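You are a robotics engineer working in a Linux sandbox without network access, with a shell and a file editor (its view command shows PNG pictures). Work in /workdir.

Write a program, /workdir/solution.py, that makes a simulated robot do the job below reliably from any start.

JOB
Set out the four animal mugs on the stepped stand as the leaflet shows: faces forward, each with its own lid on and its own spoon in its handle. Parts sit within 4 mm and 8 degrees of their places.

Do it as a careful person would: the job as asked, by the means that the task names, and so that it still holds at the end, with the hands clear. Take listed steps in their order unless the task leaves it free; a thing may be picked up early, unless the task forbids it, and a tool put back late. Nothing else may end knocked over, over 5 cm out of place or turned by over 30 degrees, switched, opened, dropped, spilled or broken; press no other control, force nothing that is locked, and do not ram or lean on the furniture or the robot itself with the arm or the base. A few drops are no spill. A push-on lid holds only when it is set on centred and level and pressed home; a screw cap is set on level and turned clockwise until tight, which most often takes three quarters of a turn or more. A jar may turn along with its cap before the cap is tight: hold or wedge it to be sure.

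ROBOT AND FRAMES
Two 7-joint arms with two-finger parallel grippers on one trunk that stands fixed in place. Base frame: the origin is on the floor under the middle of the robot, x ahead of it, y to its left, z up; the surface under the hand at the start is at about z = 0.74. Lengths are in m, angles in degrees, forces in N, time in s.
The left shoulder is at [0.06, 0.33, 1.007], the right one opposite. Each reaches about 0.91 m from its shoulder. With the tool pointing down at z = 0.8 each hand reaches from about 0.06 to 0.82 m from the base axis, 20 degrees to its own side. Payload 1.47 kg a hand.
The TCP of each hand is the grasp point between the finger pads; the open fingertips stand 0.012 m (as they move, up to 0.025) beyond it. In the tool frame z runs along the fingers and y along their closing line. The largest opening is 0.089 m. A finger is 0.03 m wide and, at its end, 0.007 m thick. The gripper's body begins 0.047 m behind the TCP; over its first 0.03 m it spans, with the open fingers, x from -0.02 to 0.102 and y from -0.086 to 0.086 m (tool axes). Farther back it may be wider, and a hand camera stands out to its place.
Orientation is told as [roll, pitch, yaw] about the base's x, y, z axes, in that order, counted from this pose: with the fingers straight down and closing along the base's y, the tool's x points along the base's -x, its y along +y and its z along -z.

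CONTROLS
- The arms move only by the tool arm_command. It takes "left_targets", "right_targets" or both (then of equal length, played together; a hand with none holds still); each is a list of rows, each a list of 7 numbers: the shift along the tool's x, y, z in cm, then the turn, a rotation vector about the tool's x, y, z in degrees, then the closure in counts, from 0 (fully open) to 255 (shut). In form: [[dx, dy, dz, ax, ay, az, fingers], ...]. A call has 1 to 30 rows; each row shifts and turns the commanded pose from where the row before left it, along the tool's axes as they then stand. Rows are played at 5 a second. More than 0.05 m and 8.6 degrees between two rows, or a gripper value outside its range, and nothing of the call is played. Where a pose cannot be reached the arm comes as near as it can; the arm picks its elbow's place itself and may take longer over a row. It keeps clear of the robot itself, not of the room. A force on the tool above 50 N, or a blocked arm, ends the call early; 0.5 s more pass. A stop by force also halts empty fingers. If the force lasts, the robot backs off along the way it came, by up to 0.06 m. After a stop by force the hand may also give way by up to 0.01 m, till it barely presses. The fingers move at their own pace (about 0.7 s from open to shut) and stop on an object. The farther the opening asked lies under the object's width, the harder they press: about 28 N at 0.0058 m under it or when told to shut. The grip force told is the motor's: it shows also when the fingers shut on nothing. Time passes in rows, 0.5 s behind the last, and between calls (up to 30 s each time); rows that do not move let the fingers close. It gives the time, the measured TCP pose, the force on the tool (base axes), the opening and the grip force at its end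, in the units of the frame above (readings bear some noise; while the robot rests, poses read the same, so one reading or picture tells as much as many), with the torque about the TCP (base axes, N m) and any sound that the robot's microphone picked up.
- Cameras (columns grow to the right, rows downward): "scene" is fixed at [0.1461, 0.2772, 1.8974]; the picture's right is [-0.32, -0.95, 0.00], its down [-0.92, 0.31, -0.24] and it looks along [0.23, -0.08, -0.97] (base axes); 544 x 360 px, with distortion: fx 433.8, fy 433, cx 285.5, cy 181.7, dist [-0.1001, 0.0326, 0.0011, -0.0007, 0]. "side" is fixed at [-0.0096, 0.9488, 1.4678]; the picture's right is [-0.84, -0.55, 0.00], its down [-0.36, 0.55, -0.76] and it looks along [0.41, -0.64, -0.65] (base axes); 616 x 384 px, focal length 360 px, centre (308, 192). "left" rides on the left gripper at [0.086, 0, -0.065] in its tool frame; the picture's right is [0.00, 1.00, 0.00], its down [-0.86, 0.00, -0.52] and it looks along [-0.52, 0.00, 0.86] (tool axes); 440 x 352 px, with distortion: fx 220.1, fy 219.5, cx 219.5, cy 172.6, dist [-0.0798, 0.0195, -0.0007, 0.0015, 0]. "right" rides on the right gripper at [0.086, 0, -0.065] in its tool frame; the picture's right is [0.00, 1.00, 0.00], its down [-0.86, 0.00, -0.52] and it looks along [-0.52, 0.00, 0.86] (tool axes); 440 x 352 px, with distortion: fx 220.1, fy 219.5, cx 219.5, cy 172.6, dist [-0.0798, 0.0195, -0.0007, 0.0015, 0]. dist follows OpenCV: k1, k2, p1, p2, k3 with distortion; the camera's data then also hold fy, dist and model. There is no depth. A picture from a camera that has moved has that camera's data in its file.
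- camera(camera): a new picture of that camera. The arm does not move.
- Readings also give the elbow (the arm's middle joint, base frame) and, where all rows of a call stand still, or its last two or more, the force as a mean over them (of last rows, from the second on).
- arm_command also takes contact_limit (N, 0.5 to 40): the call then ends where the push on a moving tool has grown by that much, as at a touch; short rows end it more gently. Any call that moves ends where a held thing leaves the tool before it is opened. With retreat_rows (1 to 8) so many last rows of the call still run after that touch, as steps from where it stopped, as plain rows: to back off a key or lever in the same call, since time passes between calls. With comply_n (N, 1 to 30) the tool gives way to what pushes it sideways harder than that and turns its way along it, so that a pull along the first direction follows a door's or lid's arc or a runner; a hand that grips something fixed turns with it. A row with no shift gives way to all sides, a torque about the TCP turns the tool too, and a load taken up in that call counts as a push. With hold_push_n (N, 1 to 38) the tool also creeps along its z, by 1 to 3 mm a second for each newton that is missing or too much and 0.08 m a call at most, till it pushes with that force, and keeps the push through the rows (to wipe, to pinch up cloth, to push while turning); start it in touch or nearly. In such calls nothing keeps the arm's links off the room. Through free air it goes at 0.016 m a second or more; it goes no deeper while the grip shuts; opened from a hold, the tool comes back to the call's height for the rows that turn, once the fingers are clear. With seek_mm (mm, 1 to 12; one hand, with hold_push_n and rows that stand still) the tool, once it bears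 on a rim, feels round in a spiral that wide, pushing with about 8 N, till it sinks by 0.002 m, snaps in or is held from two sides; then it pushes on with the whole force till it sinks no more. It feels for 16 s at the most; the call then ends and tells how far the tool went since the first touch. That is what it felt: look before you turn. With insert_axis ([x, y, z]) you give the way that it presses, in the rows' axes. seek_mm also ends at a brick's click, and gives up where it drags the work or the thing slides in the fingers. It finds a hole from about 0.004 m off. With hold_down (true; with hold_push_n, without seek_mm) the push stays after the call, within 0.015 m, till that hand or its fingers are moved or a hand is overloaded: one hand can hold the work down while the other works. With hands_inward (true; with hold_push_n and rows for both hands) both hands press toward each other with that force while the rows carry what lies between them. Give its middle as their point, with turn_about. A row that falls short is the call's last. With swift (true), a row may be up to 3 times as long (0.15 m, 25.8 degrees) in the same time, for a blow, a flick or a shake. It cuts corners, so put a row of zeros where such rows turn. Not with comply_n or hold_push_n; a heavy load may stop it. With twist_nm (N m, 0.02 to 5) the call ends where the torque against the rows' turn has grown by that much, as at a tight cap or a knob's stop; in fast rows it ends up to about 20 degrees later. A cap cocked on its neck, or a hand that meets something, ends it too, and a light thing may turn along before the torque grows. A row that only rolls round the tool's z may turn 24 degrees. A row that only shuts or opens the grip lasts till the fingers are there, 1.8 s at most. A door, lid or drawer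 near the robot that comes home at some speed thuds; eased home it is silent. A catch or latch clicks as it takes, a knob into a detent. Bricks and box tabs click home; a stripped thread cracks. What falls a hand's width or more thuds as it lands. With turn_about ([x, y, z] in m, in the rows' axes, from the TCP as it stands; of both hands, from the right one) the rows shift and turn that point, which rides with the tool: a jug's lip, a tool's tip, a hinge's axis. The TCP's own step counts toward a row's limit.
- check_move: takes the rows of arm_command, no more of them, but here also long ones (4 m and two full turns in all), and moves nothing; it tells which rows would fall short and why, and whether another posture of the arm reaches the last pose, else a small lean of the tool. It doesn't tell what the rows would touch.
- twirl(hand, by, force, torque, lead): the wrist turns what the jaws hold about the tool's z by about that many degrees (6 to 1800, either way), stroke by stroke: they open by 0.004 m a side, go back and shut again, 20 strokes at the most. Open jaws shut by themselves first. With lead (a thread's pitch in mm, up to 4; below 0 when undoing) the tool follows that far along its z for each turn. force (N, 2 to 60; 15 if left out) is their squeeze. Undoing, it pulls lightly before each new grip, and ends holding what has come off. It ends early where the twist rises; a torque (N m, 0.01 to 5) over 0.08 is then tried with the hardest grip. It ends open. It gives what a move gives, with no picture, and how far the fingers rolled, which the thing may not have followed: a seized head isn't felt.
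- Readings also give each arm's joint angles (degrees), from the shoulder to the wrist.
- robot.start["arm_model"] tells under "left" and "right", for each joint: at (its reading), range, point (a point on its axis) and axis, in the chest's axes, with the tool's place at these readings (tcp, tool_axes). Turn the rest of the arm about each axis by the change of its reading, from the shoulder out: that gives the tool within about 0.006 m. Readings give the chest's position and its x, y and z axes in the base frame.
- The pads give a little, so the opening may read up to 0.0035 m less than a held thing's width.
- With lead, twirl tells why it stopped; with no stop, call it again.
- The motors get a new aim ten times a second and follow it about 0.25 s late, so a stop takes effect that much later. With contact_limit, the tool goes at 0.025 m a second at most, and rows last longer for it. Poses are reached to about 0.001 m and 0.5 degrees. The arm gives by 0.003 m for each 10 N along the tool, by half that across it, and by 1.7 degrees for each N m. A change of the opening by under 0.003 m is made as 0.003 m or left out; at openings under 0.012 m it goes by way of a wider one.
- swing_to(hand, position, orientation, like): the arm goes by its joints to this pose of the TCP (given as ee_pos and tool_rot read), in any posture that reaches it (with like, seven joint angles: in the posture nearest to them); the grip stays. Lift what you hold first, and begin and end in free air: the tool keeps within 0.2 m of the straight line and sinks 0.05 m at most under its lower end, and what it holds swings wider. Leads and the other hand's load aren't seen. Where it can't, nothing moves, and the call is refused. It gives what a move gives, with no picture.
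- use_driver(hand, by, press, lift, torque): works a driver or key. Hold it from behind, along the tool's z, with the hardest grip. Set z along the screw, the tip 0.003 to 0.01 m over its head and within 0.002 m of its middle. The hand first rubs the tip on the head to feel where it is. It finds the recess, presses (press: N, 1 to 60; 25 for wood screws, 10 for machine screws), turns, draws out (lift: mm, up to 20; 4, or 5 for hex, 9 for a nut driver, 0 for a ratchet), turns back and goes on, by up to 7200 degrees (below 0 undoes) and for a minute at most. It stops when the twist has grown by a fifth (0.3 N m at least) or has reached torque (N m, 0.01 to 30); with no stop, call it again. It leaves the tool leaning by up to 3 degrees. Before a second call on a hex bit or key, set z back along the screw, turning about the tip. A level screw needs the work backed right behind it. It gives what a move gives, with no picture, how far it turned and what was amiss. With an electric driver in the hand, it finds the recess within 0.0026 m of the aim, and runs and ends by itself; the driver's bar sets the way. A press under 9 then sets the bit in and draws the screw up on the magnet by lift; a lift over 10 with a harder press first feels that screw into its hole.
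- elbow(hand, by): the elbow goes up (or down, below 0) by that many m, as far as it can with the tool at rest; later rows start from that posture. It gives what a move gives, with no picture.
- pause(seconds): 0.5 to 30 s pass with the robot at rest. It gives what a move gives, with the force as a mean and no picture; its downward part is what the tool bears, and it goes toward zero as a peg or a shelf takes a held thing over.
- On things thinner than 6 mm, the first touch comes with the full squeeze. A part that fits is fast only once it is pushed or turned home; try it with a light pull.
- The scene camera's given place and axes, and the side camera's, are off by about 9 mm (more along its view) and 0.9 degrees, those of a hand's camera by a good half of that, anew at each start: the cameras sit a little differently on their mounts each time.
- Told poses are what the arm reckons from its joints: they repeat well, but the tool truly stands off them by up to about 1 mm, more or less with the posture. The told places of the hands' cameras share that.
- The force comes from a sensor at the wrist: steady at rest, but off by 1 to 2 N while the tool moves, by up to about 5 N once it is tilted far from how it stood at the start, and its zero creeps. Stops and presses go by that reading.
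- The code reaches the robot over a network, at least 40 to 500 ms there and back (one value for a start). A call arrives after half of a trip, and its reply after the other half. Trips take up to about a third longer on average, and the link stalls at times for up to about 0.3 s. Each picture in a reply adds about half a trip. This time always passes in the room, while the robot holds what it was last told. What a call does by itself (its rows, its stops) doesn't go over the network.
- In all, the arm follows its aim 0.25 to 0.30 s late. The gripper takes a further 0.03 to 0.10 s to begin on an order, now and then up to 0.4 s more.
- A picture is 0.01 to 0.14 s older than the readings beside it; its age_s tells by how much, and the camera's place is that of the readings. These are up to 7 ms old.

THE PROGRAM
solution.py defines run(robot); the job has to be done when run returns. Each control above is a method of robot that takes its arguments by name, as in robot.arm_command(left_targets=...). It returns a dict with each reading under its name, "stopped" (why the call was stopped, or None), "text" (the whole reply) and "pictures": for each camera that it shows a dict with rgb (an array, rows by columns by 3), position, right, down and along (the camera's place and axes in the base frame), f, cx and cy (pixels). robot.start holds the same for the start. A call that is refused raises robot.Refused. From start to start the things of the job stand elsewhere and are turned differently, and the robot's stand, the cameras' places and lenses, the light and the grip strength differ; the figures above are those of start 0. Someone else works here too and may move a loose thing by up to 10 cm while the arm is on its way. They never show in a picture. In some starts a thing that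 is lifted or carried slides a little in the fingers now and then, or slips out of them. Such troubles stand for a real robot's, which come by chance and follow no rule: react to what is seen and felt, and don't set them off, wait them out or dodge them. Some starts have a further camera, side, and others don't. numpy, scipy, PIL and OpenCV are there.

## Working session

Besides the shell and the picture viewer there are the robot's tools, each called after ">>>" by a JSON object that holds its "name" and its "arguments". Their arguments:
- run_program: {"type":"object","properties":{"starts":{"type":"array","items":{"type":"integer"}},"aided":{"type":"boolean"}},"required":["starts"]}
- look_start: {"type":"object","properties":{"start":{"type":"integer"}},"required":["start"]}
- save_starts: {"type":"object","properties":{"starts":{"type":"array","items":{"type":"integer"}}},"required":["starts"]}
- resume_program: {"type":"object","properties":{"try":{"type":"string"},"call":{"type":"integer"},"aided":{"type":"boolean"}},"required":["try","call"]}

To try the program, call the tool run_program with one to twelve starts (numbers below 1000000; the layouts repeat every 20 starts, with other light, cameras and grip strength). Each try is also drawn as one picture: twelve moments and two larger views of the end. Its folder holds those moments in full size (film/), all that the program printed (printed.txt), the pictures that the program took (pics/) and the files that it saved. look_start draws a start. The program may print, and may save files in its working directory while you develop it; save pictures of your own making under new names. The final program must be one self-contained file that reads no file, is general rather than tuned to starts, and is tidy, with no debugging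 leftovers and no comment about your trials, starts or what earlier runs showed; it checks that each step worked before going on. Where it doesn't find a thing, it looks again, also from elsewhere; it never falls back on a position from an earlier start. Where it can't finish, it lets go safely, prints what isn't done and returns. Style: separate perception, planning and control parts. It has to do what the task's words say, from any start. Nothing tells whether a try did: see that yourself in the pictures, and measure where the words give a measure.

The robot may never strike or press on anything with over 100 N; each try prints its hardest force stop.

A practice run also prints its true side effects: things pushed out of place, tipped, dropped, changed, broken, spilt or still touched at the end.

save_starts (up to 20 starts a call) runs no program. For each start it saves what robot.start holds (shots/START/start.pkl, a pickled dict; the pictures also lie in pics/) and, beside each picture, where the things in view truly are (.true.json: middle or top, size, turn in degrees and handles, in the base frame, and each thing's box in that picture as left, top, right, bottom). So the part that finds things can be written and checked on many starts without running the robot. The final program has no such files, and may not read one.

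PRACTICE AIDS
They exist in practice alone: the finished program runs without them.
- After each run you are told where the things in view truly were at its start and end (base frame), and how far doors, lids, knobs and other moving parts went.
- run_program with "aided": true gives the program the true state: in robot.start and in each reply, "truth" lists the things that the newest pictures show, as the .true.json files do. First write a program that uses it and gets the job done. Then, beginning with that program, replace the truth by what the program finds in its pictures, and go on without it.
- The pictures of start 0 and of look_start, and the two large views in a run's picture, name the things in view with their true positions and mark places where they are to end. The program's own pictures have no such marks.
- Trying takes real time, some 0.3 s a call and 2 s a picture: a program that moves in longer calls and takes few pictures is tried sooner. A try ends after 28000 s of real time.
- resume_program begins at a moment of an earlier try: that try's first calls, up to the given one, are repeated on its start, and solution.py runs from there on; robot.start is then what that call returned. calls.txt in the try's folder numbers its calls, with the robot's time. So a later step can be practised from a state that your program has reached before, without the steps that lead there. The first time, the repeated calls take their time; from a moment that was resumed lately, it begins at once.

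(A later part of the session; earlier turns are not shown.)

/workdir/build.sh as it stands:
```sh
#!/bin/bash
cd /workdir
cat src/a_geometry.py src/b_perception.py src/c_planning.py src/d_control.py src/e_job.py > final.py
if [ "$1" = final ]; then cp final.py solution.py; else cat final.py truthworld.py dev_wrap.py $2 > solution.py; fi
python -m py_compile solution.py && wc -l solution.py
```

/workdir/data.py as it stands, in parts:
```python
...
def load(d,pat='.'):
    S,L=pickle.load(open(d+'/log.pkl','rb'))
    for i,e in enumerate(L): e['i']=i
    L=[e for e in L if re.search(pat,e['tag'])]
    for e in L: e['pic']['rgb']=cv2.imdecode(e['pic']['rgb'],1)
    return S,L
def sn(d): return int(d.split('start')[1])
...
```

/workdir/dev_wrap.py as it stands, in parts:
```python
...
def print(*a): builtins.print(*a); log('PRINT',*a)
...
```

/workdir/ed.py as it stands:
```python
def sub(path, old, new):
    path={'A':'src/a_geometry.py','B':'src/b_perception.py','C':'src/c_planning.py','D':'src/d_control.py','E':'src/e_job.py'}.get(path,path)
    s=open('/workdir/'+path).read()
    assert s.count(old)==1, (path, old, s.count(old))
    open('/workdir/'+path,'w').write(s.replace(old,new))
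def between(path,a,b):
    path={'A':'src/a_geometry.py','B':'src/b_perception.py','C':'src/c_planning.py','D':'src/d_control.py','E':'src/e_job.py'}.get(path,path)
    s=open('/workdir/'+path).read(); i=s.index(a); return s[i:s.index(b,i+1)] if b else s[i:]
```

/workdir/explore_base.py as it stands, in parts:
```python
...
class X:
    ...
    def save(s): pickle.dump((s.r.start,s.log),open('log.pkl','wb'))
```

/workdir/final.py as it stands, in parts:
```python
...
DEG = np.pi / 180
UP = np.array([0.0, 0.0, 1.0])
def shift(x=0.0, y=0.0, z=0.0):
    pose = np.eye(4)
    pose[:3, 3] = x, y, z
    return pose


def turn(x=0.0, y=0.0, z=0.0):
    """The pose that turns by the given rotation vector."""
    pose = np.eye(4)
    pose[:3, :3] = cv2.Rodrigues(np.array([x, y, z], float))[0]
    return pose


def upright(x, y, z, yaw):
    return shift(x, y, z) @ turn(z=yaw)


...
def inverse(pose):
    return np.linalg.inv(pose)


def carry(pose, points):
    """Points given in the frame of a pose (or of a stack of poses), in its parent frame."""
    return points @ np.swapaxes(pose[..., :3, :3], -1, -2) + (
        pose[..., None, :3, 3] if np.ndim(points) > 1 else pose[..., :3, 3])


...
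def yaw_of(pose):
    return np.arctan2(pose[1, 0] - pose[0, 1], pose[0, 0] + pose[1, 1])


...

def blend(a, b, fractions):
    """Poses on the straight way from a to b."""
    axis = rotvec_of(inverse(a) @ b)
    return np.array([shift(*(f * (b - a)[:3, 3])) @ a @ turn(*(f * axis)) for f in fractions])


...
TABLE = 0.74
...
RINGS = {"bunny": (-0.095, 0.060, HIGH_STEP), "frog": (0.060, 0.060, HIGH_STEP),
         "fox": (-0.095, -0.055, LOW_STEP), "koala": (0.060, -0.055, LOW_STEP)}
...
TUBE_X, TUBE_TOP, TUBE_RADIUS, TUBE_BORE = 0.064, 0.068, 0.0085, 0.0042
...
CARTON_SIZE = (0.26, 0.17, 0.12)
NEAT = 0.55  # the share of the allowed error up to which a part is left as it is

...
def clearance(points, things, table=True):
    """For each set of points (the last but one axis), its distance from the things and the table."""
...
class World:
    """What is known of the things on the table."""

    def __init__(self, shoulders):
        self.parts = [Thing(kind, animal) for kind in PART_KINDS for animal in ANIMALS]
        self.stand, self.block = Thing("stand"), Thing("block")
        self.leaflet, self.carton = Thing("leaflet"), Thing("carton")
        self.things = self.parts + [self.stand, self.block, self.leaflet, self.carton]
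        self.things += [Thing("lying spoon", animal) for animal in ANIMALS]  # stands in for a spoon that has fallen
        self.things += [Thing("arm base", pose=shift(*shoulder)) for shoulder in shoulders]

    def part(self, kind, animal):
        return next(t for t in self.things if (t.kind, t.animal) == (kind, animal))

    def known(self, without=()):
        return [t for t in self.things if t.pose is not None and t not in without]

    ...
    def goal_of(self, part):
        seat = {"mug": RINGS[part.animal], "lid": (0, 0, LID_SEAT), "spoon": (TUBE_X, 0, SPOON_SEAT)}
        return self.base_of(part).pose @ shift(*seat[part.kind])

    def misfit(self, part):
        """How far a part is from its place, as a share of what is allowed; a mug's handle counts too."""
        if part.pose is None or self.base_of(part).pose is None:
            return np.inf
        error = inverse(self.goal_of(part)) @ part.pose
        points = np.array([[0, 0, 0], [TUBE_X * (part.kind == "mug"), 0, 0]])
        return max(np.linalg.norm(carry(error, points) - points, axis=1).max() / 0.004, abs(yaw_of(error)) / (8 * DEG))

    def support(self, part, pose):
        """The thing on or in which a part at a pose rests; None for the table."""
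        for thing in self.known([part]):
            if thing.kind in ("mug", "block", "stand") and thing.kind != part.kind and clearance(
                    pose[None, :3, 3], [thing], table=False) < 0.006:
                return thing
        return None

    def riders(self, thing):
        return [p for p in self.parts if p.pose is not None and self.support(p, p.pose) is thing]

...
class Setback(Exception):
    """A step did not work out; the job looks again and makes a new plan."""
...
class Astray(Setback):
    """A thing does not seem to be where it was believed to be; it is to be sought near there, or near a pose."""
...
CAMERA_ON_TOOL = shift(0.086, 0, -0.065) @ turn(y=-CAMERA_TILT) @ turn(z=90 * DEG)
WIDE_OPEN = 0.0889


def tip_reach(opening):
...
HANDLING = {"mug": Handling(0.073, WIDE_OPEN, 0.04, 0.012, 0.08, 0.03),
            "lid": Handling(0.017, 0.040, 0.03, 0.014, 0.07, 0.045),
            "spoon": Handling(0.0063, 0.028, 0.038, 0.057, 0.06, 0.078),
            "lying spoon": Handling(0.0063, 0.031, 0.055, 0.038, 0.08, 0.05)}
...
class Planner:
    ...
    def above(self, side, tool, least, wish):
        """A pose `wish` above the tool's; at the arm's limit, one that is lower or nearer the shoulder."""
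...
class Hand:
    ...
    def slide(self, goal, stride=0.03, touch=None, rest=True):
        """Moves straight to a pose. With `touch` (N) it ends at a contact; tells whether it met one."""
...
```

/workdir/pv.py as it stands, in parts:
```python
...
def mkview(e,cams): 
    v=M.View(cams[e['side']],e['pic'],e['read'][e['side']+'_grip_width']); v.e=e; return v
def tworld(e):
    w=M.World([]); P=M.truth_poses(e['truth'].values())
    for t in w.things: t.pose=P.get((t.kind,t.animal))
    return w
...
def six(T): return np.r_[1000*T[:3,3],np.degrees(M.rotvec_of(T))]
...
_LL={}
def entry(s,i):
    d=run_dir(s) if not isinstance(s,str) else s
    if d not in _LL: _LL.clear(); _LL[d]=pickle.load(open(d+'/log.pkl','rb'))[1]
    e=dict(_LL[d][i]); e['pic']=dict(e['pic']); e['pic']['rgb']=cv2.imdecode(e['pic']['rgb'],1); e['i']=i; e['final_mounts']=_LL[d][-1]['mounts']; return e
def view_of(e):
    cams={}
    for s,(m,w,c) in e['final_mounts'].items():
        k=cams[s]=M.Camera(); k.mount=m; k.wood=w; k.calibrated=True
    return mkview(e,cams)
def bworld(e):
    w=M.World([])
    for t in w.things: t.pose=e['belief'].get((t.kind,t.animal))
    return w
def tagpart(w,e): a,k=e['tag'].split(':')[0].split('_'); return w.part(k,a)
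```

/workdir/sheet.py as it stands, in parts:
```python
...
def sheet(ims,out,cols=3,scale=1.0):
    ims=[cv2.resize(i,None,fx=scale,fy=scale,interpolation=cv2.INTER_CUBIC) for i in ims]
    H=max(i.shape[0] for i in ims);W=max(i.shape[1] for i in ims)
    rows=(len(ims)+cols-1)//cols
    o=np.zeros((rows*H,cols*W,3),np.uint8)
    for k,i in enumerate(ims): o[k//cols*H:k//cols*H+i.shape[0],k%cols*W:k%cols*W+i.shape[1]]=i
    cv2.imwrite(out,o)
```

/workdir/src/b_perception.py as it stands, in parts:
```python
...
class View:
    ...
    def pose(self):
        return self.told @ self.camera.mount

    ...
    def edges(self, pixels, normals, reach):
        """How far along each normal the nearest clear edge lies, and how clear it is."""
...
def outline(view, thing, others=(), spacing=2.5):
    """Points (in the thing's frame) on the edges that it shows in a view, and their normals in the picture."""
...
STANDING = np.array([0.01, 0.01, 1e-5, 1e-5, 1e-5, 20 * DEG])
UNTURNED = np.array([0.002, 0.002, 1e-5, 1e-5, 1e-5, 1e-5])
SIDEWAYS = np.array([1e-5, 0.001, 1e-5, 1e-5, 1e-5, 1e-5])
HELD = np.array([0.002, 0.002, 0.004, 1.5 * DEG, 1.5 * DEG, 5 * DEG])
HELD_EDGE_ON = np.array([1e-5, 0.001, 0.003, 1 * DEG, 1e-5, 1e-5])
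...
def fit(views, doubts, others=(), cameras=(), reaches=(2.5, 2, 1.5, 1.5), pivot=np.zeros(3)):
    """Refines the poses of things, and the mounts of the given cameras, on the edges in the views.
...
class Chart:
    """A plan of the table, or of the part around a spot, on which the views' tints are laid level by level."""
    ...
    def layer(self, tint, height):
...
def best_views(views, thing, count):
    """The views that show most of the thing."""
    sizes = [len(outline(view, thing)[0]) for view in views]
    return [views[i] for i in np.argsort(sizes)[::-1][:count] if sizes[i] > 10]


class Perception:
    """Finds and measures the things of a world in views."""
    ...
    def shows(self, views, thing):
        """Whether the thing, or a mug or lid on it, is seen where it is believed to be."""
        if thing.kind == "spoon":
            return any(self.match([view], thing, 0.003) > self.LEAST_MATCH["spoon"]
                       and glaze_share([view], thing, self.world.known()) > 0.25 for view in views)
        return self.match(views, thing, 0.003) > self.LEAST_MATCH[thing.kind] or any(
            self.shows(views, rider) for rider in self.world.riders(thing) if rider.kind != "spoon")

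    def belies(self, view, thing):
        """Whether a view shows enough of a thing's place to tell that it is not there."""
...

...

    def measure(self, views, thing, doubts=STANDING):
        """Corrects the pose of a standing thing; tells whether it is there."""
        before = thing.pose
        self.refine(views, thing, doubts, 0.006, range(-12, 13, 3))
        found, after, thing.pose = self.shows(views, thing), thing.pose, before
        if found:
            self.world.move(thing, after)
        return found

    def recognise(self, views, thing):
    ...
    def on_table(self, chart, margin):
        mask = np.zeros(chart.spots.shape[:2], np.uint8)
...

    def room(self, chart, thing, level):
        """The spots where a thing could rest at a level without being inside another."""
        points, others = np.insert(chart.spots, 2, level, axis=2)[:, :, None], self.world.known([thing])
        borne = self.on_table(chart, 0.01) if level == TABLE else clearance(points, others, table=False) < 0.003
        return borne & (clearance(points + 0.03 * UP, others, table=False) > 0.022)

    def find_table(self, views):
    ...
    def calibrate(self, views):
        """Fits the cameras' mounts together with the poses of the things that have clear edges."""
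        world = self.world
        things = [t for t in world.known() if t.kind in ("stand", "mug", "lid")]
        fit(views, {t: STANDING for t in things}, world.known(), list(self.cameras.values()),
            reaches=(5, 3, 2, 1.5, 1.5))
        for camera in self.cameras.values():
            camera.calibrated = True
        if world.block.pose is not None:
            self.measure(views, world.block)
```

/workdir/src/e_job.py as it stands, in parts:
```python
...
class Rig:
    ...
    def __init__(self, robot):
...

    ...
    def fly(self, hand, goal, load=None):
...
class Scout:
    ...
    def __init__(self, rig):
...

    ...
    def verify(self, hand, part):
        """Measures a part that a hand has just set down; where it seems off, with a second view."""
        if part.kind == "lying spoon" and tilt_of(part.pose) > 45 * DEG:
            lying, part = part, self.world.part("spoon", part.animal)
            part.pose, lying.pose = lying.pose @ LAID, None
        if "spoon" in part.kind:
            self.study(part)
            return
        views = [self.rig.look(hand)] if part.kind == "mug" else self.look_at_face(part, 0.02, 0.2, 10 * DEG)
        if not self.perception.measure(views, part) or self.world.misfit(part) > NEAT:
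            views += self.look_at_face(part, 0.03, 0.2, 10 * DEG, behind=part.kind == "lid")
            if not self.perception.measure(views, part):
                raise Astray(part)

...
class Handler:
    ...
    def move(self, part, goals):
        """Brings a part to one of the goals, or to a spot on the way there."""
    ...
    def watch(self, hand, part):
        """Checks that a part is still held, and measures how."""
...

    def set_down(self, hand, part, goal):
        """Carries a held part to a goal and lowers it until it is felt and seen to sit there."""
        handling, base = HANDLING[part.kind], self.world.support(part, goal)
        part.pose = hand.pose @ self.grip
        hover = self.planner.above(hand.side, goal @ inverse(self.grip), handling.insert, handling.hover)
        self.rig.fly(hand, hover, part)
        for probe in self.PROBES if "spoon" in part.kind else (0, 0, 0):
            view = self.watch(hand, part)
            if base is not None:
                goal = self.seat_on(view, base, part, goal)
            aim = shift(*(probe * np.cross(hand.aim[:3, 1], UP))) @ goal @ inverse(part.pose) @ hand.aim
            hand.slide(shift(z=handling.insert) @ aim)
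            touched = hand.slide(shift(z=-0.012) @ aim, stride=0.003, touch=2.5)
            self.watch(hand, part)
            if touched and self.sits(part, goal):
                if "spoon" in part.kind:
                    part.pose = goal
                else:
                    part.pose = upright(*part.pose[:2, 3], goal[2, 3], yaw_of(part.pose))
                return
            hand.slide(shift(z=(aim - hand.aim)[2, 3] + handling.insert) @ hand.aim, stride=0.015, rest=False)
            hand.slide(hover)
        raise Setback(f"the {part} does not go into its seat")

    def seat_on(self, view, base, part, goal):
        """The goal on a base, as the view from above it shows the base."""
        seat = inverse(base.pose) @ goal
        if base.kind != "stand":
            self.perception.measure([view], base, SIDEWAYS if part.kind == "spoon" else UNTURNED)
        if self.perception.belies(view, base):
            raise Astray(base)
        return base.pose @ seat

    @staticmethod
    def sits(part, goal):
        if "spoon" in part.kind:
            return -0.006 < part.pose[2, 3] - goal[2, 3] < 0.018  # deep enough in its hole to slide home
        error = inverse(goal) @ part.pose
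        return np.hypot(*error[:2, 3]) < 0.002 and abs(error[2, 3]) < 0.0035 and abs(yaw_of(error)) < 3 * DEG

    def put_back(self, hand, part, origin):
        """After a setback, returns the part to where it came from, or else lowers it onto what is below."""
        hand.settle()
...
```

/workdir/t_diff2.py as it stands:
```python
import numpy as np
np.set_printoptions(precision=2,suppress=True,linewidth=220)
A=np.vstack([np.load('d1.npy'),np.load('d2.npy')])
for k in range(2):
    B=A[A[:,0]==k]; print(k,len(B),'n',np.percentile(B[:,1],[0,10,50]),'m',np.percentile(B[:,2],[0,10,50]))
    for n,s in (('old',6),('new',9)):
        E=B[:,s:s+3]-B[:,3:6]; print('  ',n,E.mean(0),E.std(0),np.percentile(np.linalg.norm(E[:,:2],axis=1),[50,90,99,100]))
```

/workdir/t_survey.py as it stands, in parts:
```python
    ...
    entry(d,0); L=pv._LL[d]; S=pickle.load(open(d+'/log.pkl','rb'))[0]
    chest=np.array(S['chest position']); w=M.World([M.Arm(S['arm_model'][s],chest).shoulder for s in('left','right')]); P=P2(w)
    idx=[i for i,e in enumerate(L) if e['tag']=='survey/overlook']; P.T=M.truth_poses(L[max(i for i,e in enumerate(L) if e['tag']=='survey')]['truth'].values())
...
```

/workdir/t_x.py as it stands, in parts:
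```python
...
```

View /workdir/v/a.png

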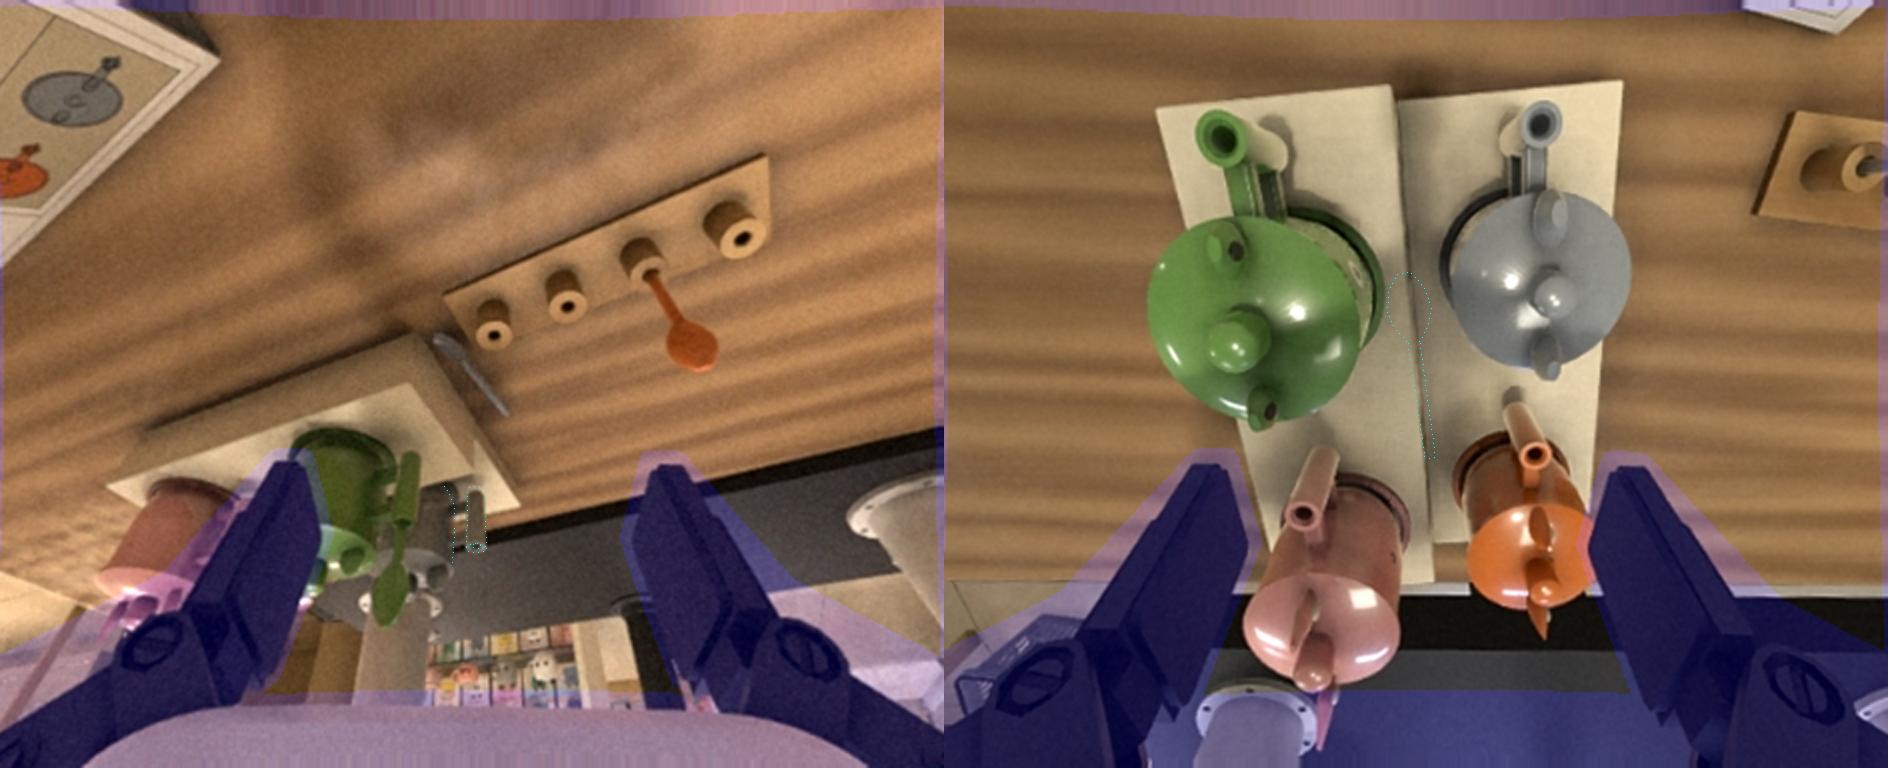

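```bash
cd /workdir && sed -i '/print(t.pose\[:3,3\])/d' t_x.py && export OMP_NUM_THREADS=1 OPENBLAS_NUM_THREADS=1; python t_x.py | tail -4; cat > t_tab.py <<'EOF'
from pv import *
import pv
ims=[]
for d in sorted(sum([glob.glob('runs/'+p+'*') for p in sys.argv[1:]],[])):
    w=M.World([]); P=M.Perception(w); vs=[mkview(entry(d,i),P.cameras) for i in range(10)]; P.find_table(vs)
    r=cv2.minAreaRect(P.table); print(sn(d),np.round(P.table.min(0),2),np.round(P.table.max(0),2),end=' | ')
    ch=M.Chart(vs); im=cv2.cvtColor((255*ch.layer('wood',M.TABLE)).clip(0,255).astype(np.uint8),cv2.COLOR_GRAY2BGR)
    cv2.polylines(im,[((P.table-ch.low)/ch.CELL).round().astype(np.int32)],True,(0,0,255),2); cv2.putText(im,str(sn(d)),(5,20),0,.7,(0,255,0),2); ims.append(cv2.resize(im,None,fx=.62,fy=.62,interpolation=cv2.INTER_AREA))
sheet(ims,'v/b.png',12)
EOF
python t_tab.py 014 019 022
```

```text
[[ 0.24 -0.44]
 [ 1.1  -0.44]
 [ 1.1   0.77]
 [ 0.24  0.77]]
212 [ 0.19 -0.4 ] [0.92 0.83] | 213 [ 0.24 -0.44] [0.98 0.78] | 214 [ 0.19 -0.4 ] [1.03 0.82] | 215 [ 0.2  -0.44] [0.92 0.76] | 216 [ 0.24 -0.35] [1.1  0.87] | 217 [ 0.29 -0.38] [1.1  0.81] | 218 [ 0.2  -0.39] [1.04 0.81] | 219 [ 0.24 -0.44] [1.   0.79] | 222 [ 0.18 -0.4 ] [0.92 0.82] | 223 [ 0.2  -0.44] [0.92 0.76] | 300 [ 0.19 -0.4 ] [0.92 0.83] | 301 [ 0.19 -0.4 ] [1.04 0.82] | 302 [ 0.19 -0.39] [1.02 0.82] | 303 [ 0.18 -0.47] [0.93 0.78] | 304 [ 0.19 -0.35] [0.92 0.89] | 305 [ 0.29 -0.3 ] [1.1  0.96] | 306 [ 0.3  -0.34] [1.05 0.89] | 307 [ 0.24 -0.35] [1.1  0.88] | 308 [ 0.24 -0.35] [1.1  0.87] | 309 [ 0.19 -0.29] [1.04 0.94] | 310 [ 0.39 -0.4 ] [1.1  0.83] | 311 [ 0.19 -0.44] [0.92 0.78] | 311 [ 0.19 -0.44] [0.92 0.78] | 312 [ 0.2  -0.39] [1.03 0.81] | 313 [ 0.24 -0.45] [1.1  0.81] | 314 [ 0.19 -0.4 ] [1.04 0.83] | 315 [ 0.19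 -0.43] [0.91 0.76] | 316 [ 0.25 -0.34] [1.1  0.88] | 317 [ 0.29 -0.38] [1.1  0.82] | 318 [ 0.2  -0.39] [0.93 0.82] | 319 [ 0.24 -0.44] [1.1  0.77] | 320 [ 0.19 -0.39] [0.92 0.82] | 321 [ 0.19 -0.4 ] [1.01 0.8 ] | 322 [ 0.19 -0.39] [1.04 0.82] | 
```

View /workdir/v/b.png

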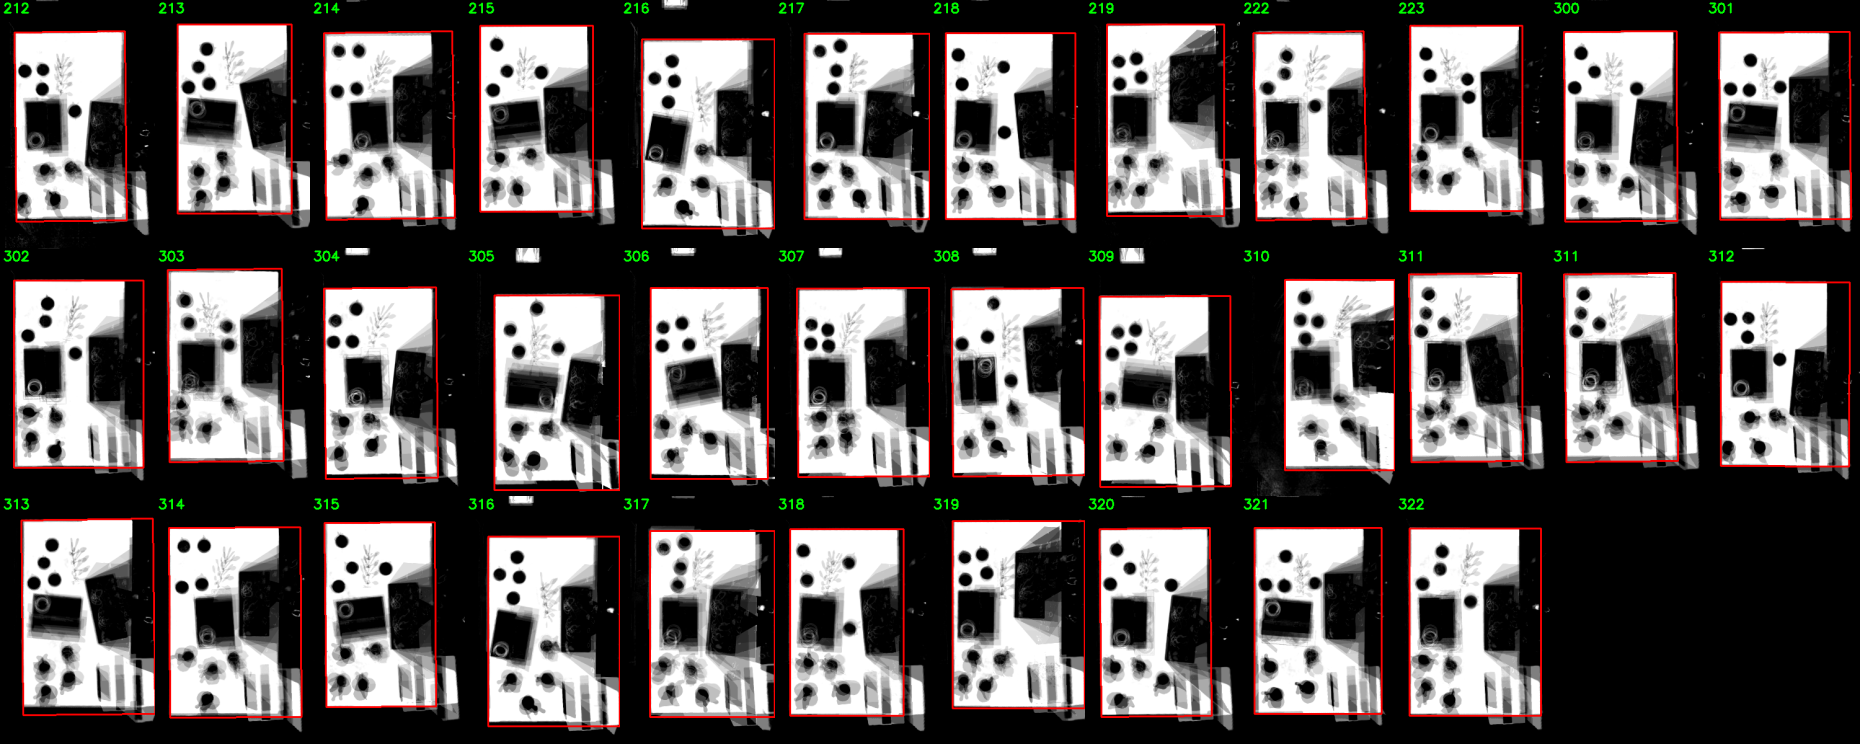

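```bash
cd /workdir && python - <<'EOF'
from ed import *
sub('B','''        """The spots where a thing could rest at a level without being inside another."""
        points, others = np.insert(chart.spots, 2, level, axis=2)[:, :, None], self.world.known([thing])
        borne = self.on_table(chart, 0.01) if level == TABLE else clearance(points, others, table=False) < 0.003
        return borne & (clearance(points + 0.03 * UP, others, table=False) > 0.022)
''','''        """The spots within the arms' reach where a thing could rest at a level without being inside another."""
        points, others = np.insert(chart.spots, 2, level, axis=2)[:, :, None], self.world.known([thing])
        near = np.linalg.norm(points[..., :2] - self.world.shoulders[:, :2], axis=3).min(2) < ARM_REACH
        borne = self.on_table(chart, 0.01) if level == TABLE else clearance(points, others, table=False) < 0.003
        return near & borne & (clearance(points + 0.03 * UP, others, table=False) > 0.022)
''')
sub('A','''    def __init__(self, shoulders):
''','''    def __init__(self, shoulders):
        self.shoulders = np.array(shoulders)
''')
sub('A','''WIDE_OPEN = 0.0889
''','''WIDE_OPEN = 0.0889
ARM_REACH = 0.8  # over the table, from a shoulder
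''')
sub('A','''    def riders(self, thing):''','''    def on_display(self, thing):
        """Whether a thing rests on the stand, or on a mug that does."""
        holder = self.support(thing, thing.pose) if thing.animal else None
        return holder is not None and (holder is self.stand or self.on_display(holder))

    def riders(self, thing):''')
sub('B','''        """Corrects the pose of a standing thing; tells whether it is there."""
        before = thing.pose
''','''        """Corrects the pose of a standing thing; tells whether it is there.

        What is on display is measured together with the stand, so that the views' own errors cancel.
        """
        if self.world.on_display(thing):
            self.measure(views, self.world.stand, UNTURNED)
        before = thing.pose
''')
sub('B','''SIDEWAYS = np.array([1e-5, 0.001, 1e-5, 1e-5, 1e-5, 1e-5])
''','')
sub('B','''            camera.calibrated = True
        if world.block.pose is not None:
            self.measure(views, world.block)
''','''            camera.calibrated = True
        for thing in things:
            if thing.animal and not self.shows(best_views(views, thing, 5), thing):
                thing.pose = None
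        if world.block.pose is not None:
            self.measure(views, world.block)
''')
sub('B','''        """Fits the cameras' mounts together with the poses of the things that have clear edges."""''','''        """Fits the cameras' mounts together with the things that have clear edges, and drops what does not fit."""''')
s=open('src/e_job.py').read()
a=s.index('    def set_down(self'); b=s.index('    @staticmethod\n    def sits')
new='''    def set_down(self, hand, part, goal):
        """Carries a held part to a goal and lowers it until it is felt and seen to sit there."""
        handling, base = HANDLING[part.kind], self.world.support(part, goal)
        part.pose = hand.pose @ self.grip
        hover = self.planner.above(hand.side, goal @ inverse(self.grip), handling.insert, handling.hover)
        self.rig.fly(hand, hover, part)
        for probe in self.PROBES if "spoon" in part.kind else (0, 0, 0):
            view = self.watch(hand, part)
            if base is not None:
                goal = self.seat_on(view, base, goal)
            touched = self.lower(hand, part, shift(*(probe * np.cross(hand.aim[:3, 1], UP))) @ goal)
            if touched and part.kind == "mug" and level_error(goal, part.pose, TUBE_X) > 0.0012:
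                touched = self.lower(hand, part, goal)  # its hold shows best where it touches down
            if touched and self.sits(part, goal):
                part.pose = goal if "spoon" in part.kind else upright(*part.pose[:2, 3], goal[2, 3], yaw_of(part.pose))
                return
            hand.slide(shift(z=(goal - part.pose)[2, 3] + handling.insert) @ hand.aim, stride=0.015, rest=False)
            hand.slide(hover)
        raise Setback(f"the {part} does not go into its seat")

    def seat_on(self, view, base, goal):
        """The goal on a base, as the view from above it shows the base."""
        seat = inverse(base.pose) @ goal
        self.perception.measure([view], base, UNTURNED)
        if self.perception.belies(view, base):
            raise Astray(base)
        return base.pose @ seat

    def lower(self, hand, part, goal):
        """Lowers a held part straight onto a goal; tells whether it touched anything."""
        aim = goal @ inverse(part.pose) @ hand.aim
        hand.slide(shift(z=HANDLING[part.kind].insert) @ aim)
        touched = hand.slide(shift(z=-0.012) @ aim, stride=0.003, touch=2.5)
        self.watch(hand, part)
        return touched

'''
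open('src/e_job.py','w').write(s[:a]+new+s[b:])
sub('A','''def blend(a, b, fractions):''','''def level_error(goal, pose, arm=0.0):
    """How far a pose is off a goal sideways, at its origin or at the end of an arm along its x."""
    points = np.array([[0, 0, 0], [arm, 0, 0]])
    return np.linalg.norm((carry(inverse(goal) @ pose, points) - points)[:, :2], axis=1).max()


def blend(a, b, fractions):''')
sub('A','''        error = inverse(self.goal_of(part)) @ part.pose
        points = np.array([[0, 0, 0], [TUBE_X * (part.kind == "mug"), 0, 0]])
        return max(np.linalg.norm(carry(error, points) - points, axis=1).max() / 0.004, abs(yaw_of(error)) / (8 * DEG))
''','''        goal = self.goal_of(part)
        off = np.hypot(level_error(goal, part.pose, TUBE_X * (part.kind == "mug")), (part.pose - goal)[2, 3])
        return max(off / 0.004, abs(yaw_of(inverse(goal) @ part.pose)) / (8 * DEG))
''')
sub('E','''        if "spoon" in part.kind:
            return -0.006 < part.pose[2, 3] - goal[2, 3] < 0.018  # deep enough in its hole to slide home
        error = inverse(goal) @ part.pose
        return np.hypot(*error[:2, 3]) < 0.002 and abs(error[2, 3]) < 0.0035 and abs(yaw_of(error)) < 3 * DEG
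''','''        height, twist = (part.pose - goal)[2, 3], yaw_of(inverse(goal) @ part.pose)
        if "spoon" in part.kind:
            return -0.006 < height < 0.018  # deep enough in its hole to slide home
        return level_error(goal, part.pose) < 0.002 and abs(height) < 0.0035 and abs(twist) < 3 * DEG
''')
sub('A','NEAT = 0.55 ','NEAT = 0.5 ')
EOF
sed -i 's/w=M.World(\[\])/w=M.World([[.06,.33,1.007],[.06,-.33,1.007]])/' pv.py; grep -n "World(" pv.py dev_wrap.py; ./build.sh
```

```text
pv.py:9:    w=M.World([[.06,.33,1.007],[.06,-.33,1.007]]); P=M.truth_poses(e['truth'].values())
pv.py:42:    w=M.World([[.06,.33,1.007],[.06,-.33,1.007]])
dev_wrap.py:100:        P=truth_poses(R.truth.values()); w=World([])
2016 solution.py
```

```bash
cd /workdir && python - <<'EOF'
from ed import *
sub('B','''        """Corrects the pose of a standing thing; tells whether it is there.

        What is on display is measured together with the stand, so that the views' own errors cancel.
        """
        if self.world.on_display(thing):
            self.measure(views, self.world.stand, UNTURNED)
        before = thing.pose
''','''        """Corrects the pose of a standing thing; tells whether it is there."""
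        if self.world.on_display(thing):
            self.register(views)
        before = thing.pose
''')
sub('B','''    def measure(self, views, thing, doubts=STANDING):''','''    def register(self, views):
        """Shifts the display to where the views show the stand, so that their own errors cancel within it."""
        stand, before = self.world.stand, self.world.stand.pose
        fit(views, {stand: UNTURNED}, self.world.known(), reaches=(3, 2, 1.5, 1.5))
        after, stand.pose = stand.pose, before
        self.world.move(stand, after)

    def measure(self, views, thing, doubts=STANDING):''')
sub('E','''        self.perception.measure([view], base, UNTURNED)
        if self''','''        if base is self.world.stand:
            self.perception.register([view])
        else:
            self.perception.measure([view], base, UNTURNED)
        if self''')
EOF
cat > t_reg.py <<'EOF'
from pv import *
import pv,glob,collections
R=pickle.load(open('acc.pkl','rb')); by=collections.defaultdict(list)
for d,(l,b,t,m) in R.items(): by[l].append(six(M.inverse(t['stand',None])@b['stand',None]))
rows=[]
for d in sorted(sum([glob.glob('runs/'+p+'*') for p in sys.argv[2:]],[])):
    entry(d,0); L=pv._LL[d]; l=R[d][0]; mean=np.clip(np.mean(by[l],0),-.5,.5); prev=None
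    for i,e0 in enumerate(L):
        tag=e0['tag']; first=tag!=prev; prev=tag
        m=re.search(r'_(lid|spoon):move/(verify|set_down/watch)$',tag)
        if not m or not first: continue
        e=entry(d,i); w=bworld(e); tw=tworld(e); part=tagpart(w,e); v=view_of(e); P=M.Perception(w)
        kind={'lid':0,'spoon':1}[m[1]] if m[2]!='verify' else 2
        t=part if kind==2 else w.part('mug',part.animal); tt=tw.part(t.kind,t.animal)
        if np.linalg.norm((t.pose-tt.pose)[:3,3])>.02: continue
        S=tw.stand.pose@M.shift(mean[0]/1000,mean[1]/1000)@M.turn(z=mean[5]*M.DEG); ring=M.shift(*M.RINGS[t.animal]); c=M.shift(x=.0175*(kind<2))
        true=six(M.inverse(S@ring@c)@tt.pose@c); s0=w.stand.pose
        old=six(M.inverse(s0@ring@c)@t.pose@c)
        P.measure([v],t,M.STANDING if kind==2 else M.UNTURNED)
        new=six(M.inverse(w.stand.pose@ring@c)@t.pose@c)
        rows.append(np.r_[kind,len(M.outline(v,w.stand,w.known())[0]),np.linalg.norm((w.stand.pose-s0)[:2,3])*-1000,true[[0,1,5]],old[[0,1,5]],new[[0,1,5]],sn(d),i])
np.save(sys.argv[1],np.array(rows))
EOF
export OMP_NUM_THREADS=1 OPENBLAS_NUM_THREADS=1; python t_reg.py d1.npy 014 019_start30 & python t_reg.py d2.npy 022 013; wait; sed -i 's/range(2)/range(3)/' t_diff2.py; python t_diff2.py; sed -i 's/w=M.World(\[M.Arm/w=M.World([M.Arm/' t_survey.py; python t_survey.py 022_start319 022_start310 019_start310 022_start317
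```

```text
0 173 n [278. 299. 329.] m [-2.19 -1.07 -0.47]
   old [-0.1  -0.26 -0.01] [0.49 0.56 0.3 ] [0.63 1.16 1.89 2.64]
   new [-0.1   0.05 -0.01] [0.38 0.44 0.3 ] [0.47 0.88 1.43 1.69]
1 171 n [ 70. 265. 302.] m [-1.91 -0.99 -0.42]
   old [-0.13 -0.18 -0.02] [0.53 0.53 0.3 ] [0.61 1.16 1.64 1.81]
   new [-0.06  0.04 -0.02] [0.46 0.62 0.3 ] [0.52 1.13 2.59 3.23]
2 173 n [208. 234. 351.] m [-3.55 -1.24 -0.52]
   old [-0.13 -0.21  0.28] [0.63 0.63 0.67] [0.73 1.42 2.02 2.96]
   new [-0.05  0.14  0.01] [0.5  0.49 0.92] [0.6  1.06 1.86 1.98]
310   block good 0.48 (m0.29 s0.81) bad 0.00 (m0.00 s0.00) [0.81, 0.46, 0.45] ['frog lying spoon', 'bunny lying spoon', 'koala lying spoon', 'fox lying spoon']
317   block good 0.44 (m0.28 s0.70) bad 0.29 (m0.19 s0.43) [0.7, 0.43, 0.39] ['frog lying spoon', 'bunny lying spoon', 'koala lying spoon', 'fox lying spoon']
319   block good 0.46 (m0.29 s0.73) bad 0.30 (m0.18 s0.51) [0.73, 0.51, 0.42] ['frog lying spoon', 'bunny lying spoon', 'koala lying spoon', 'fox lying spoon']
```

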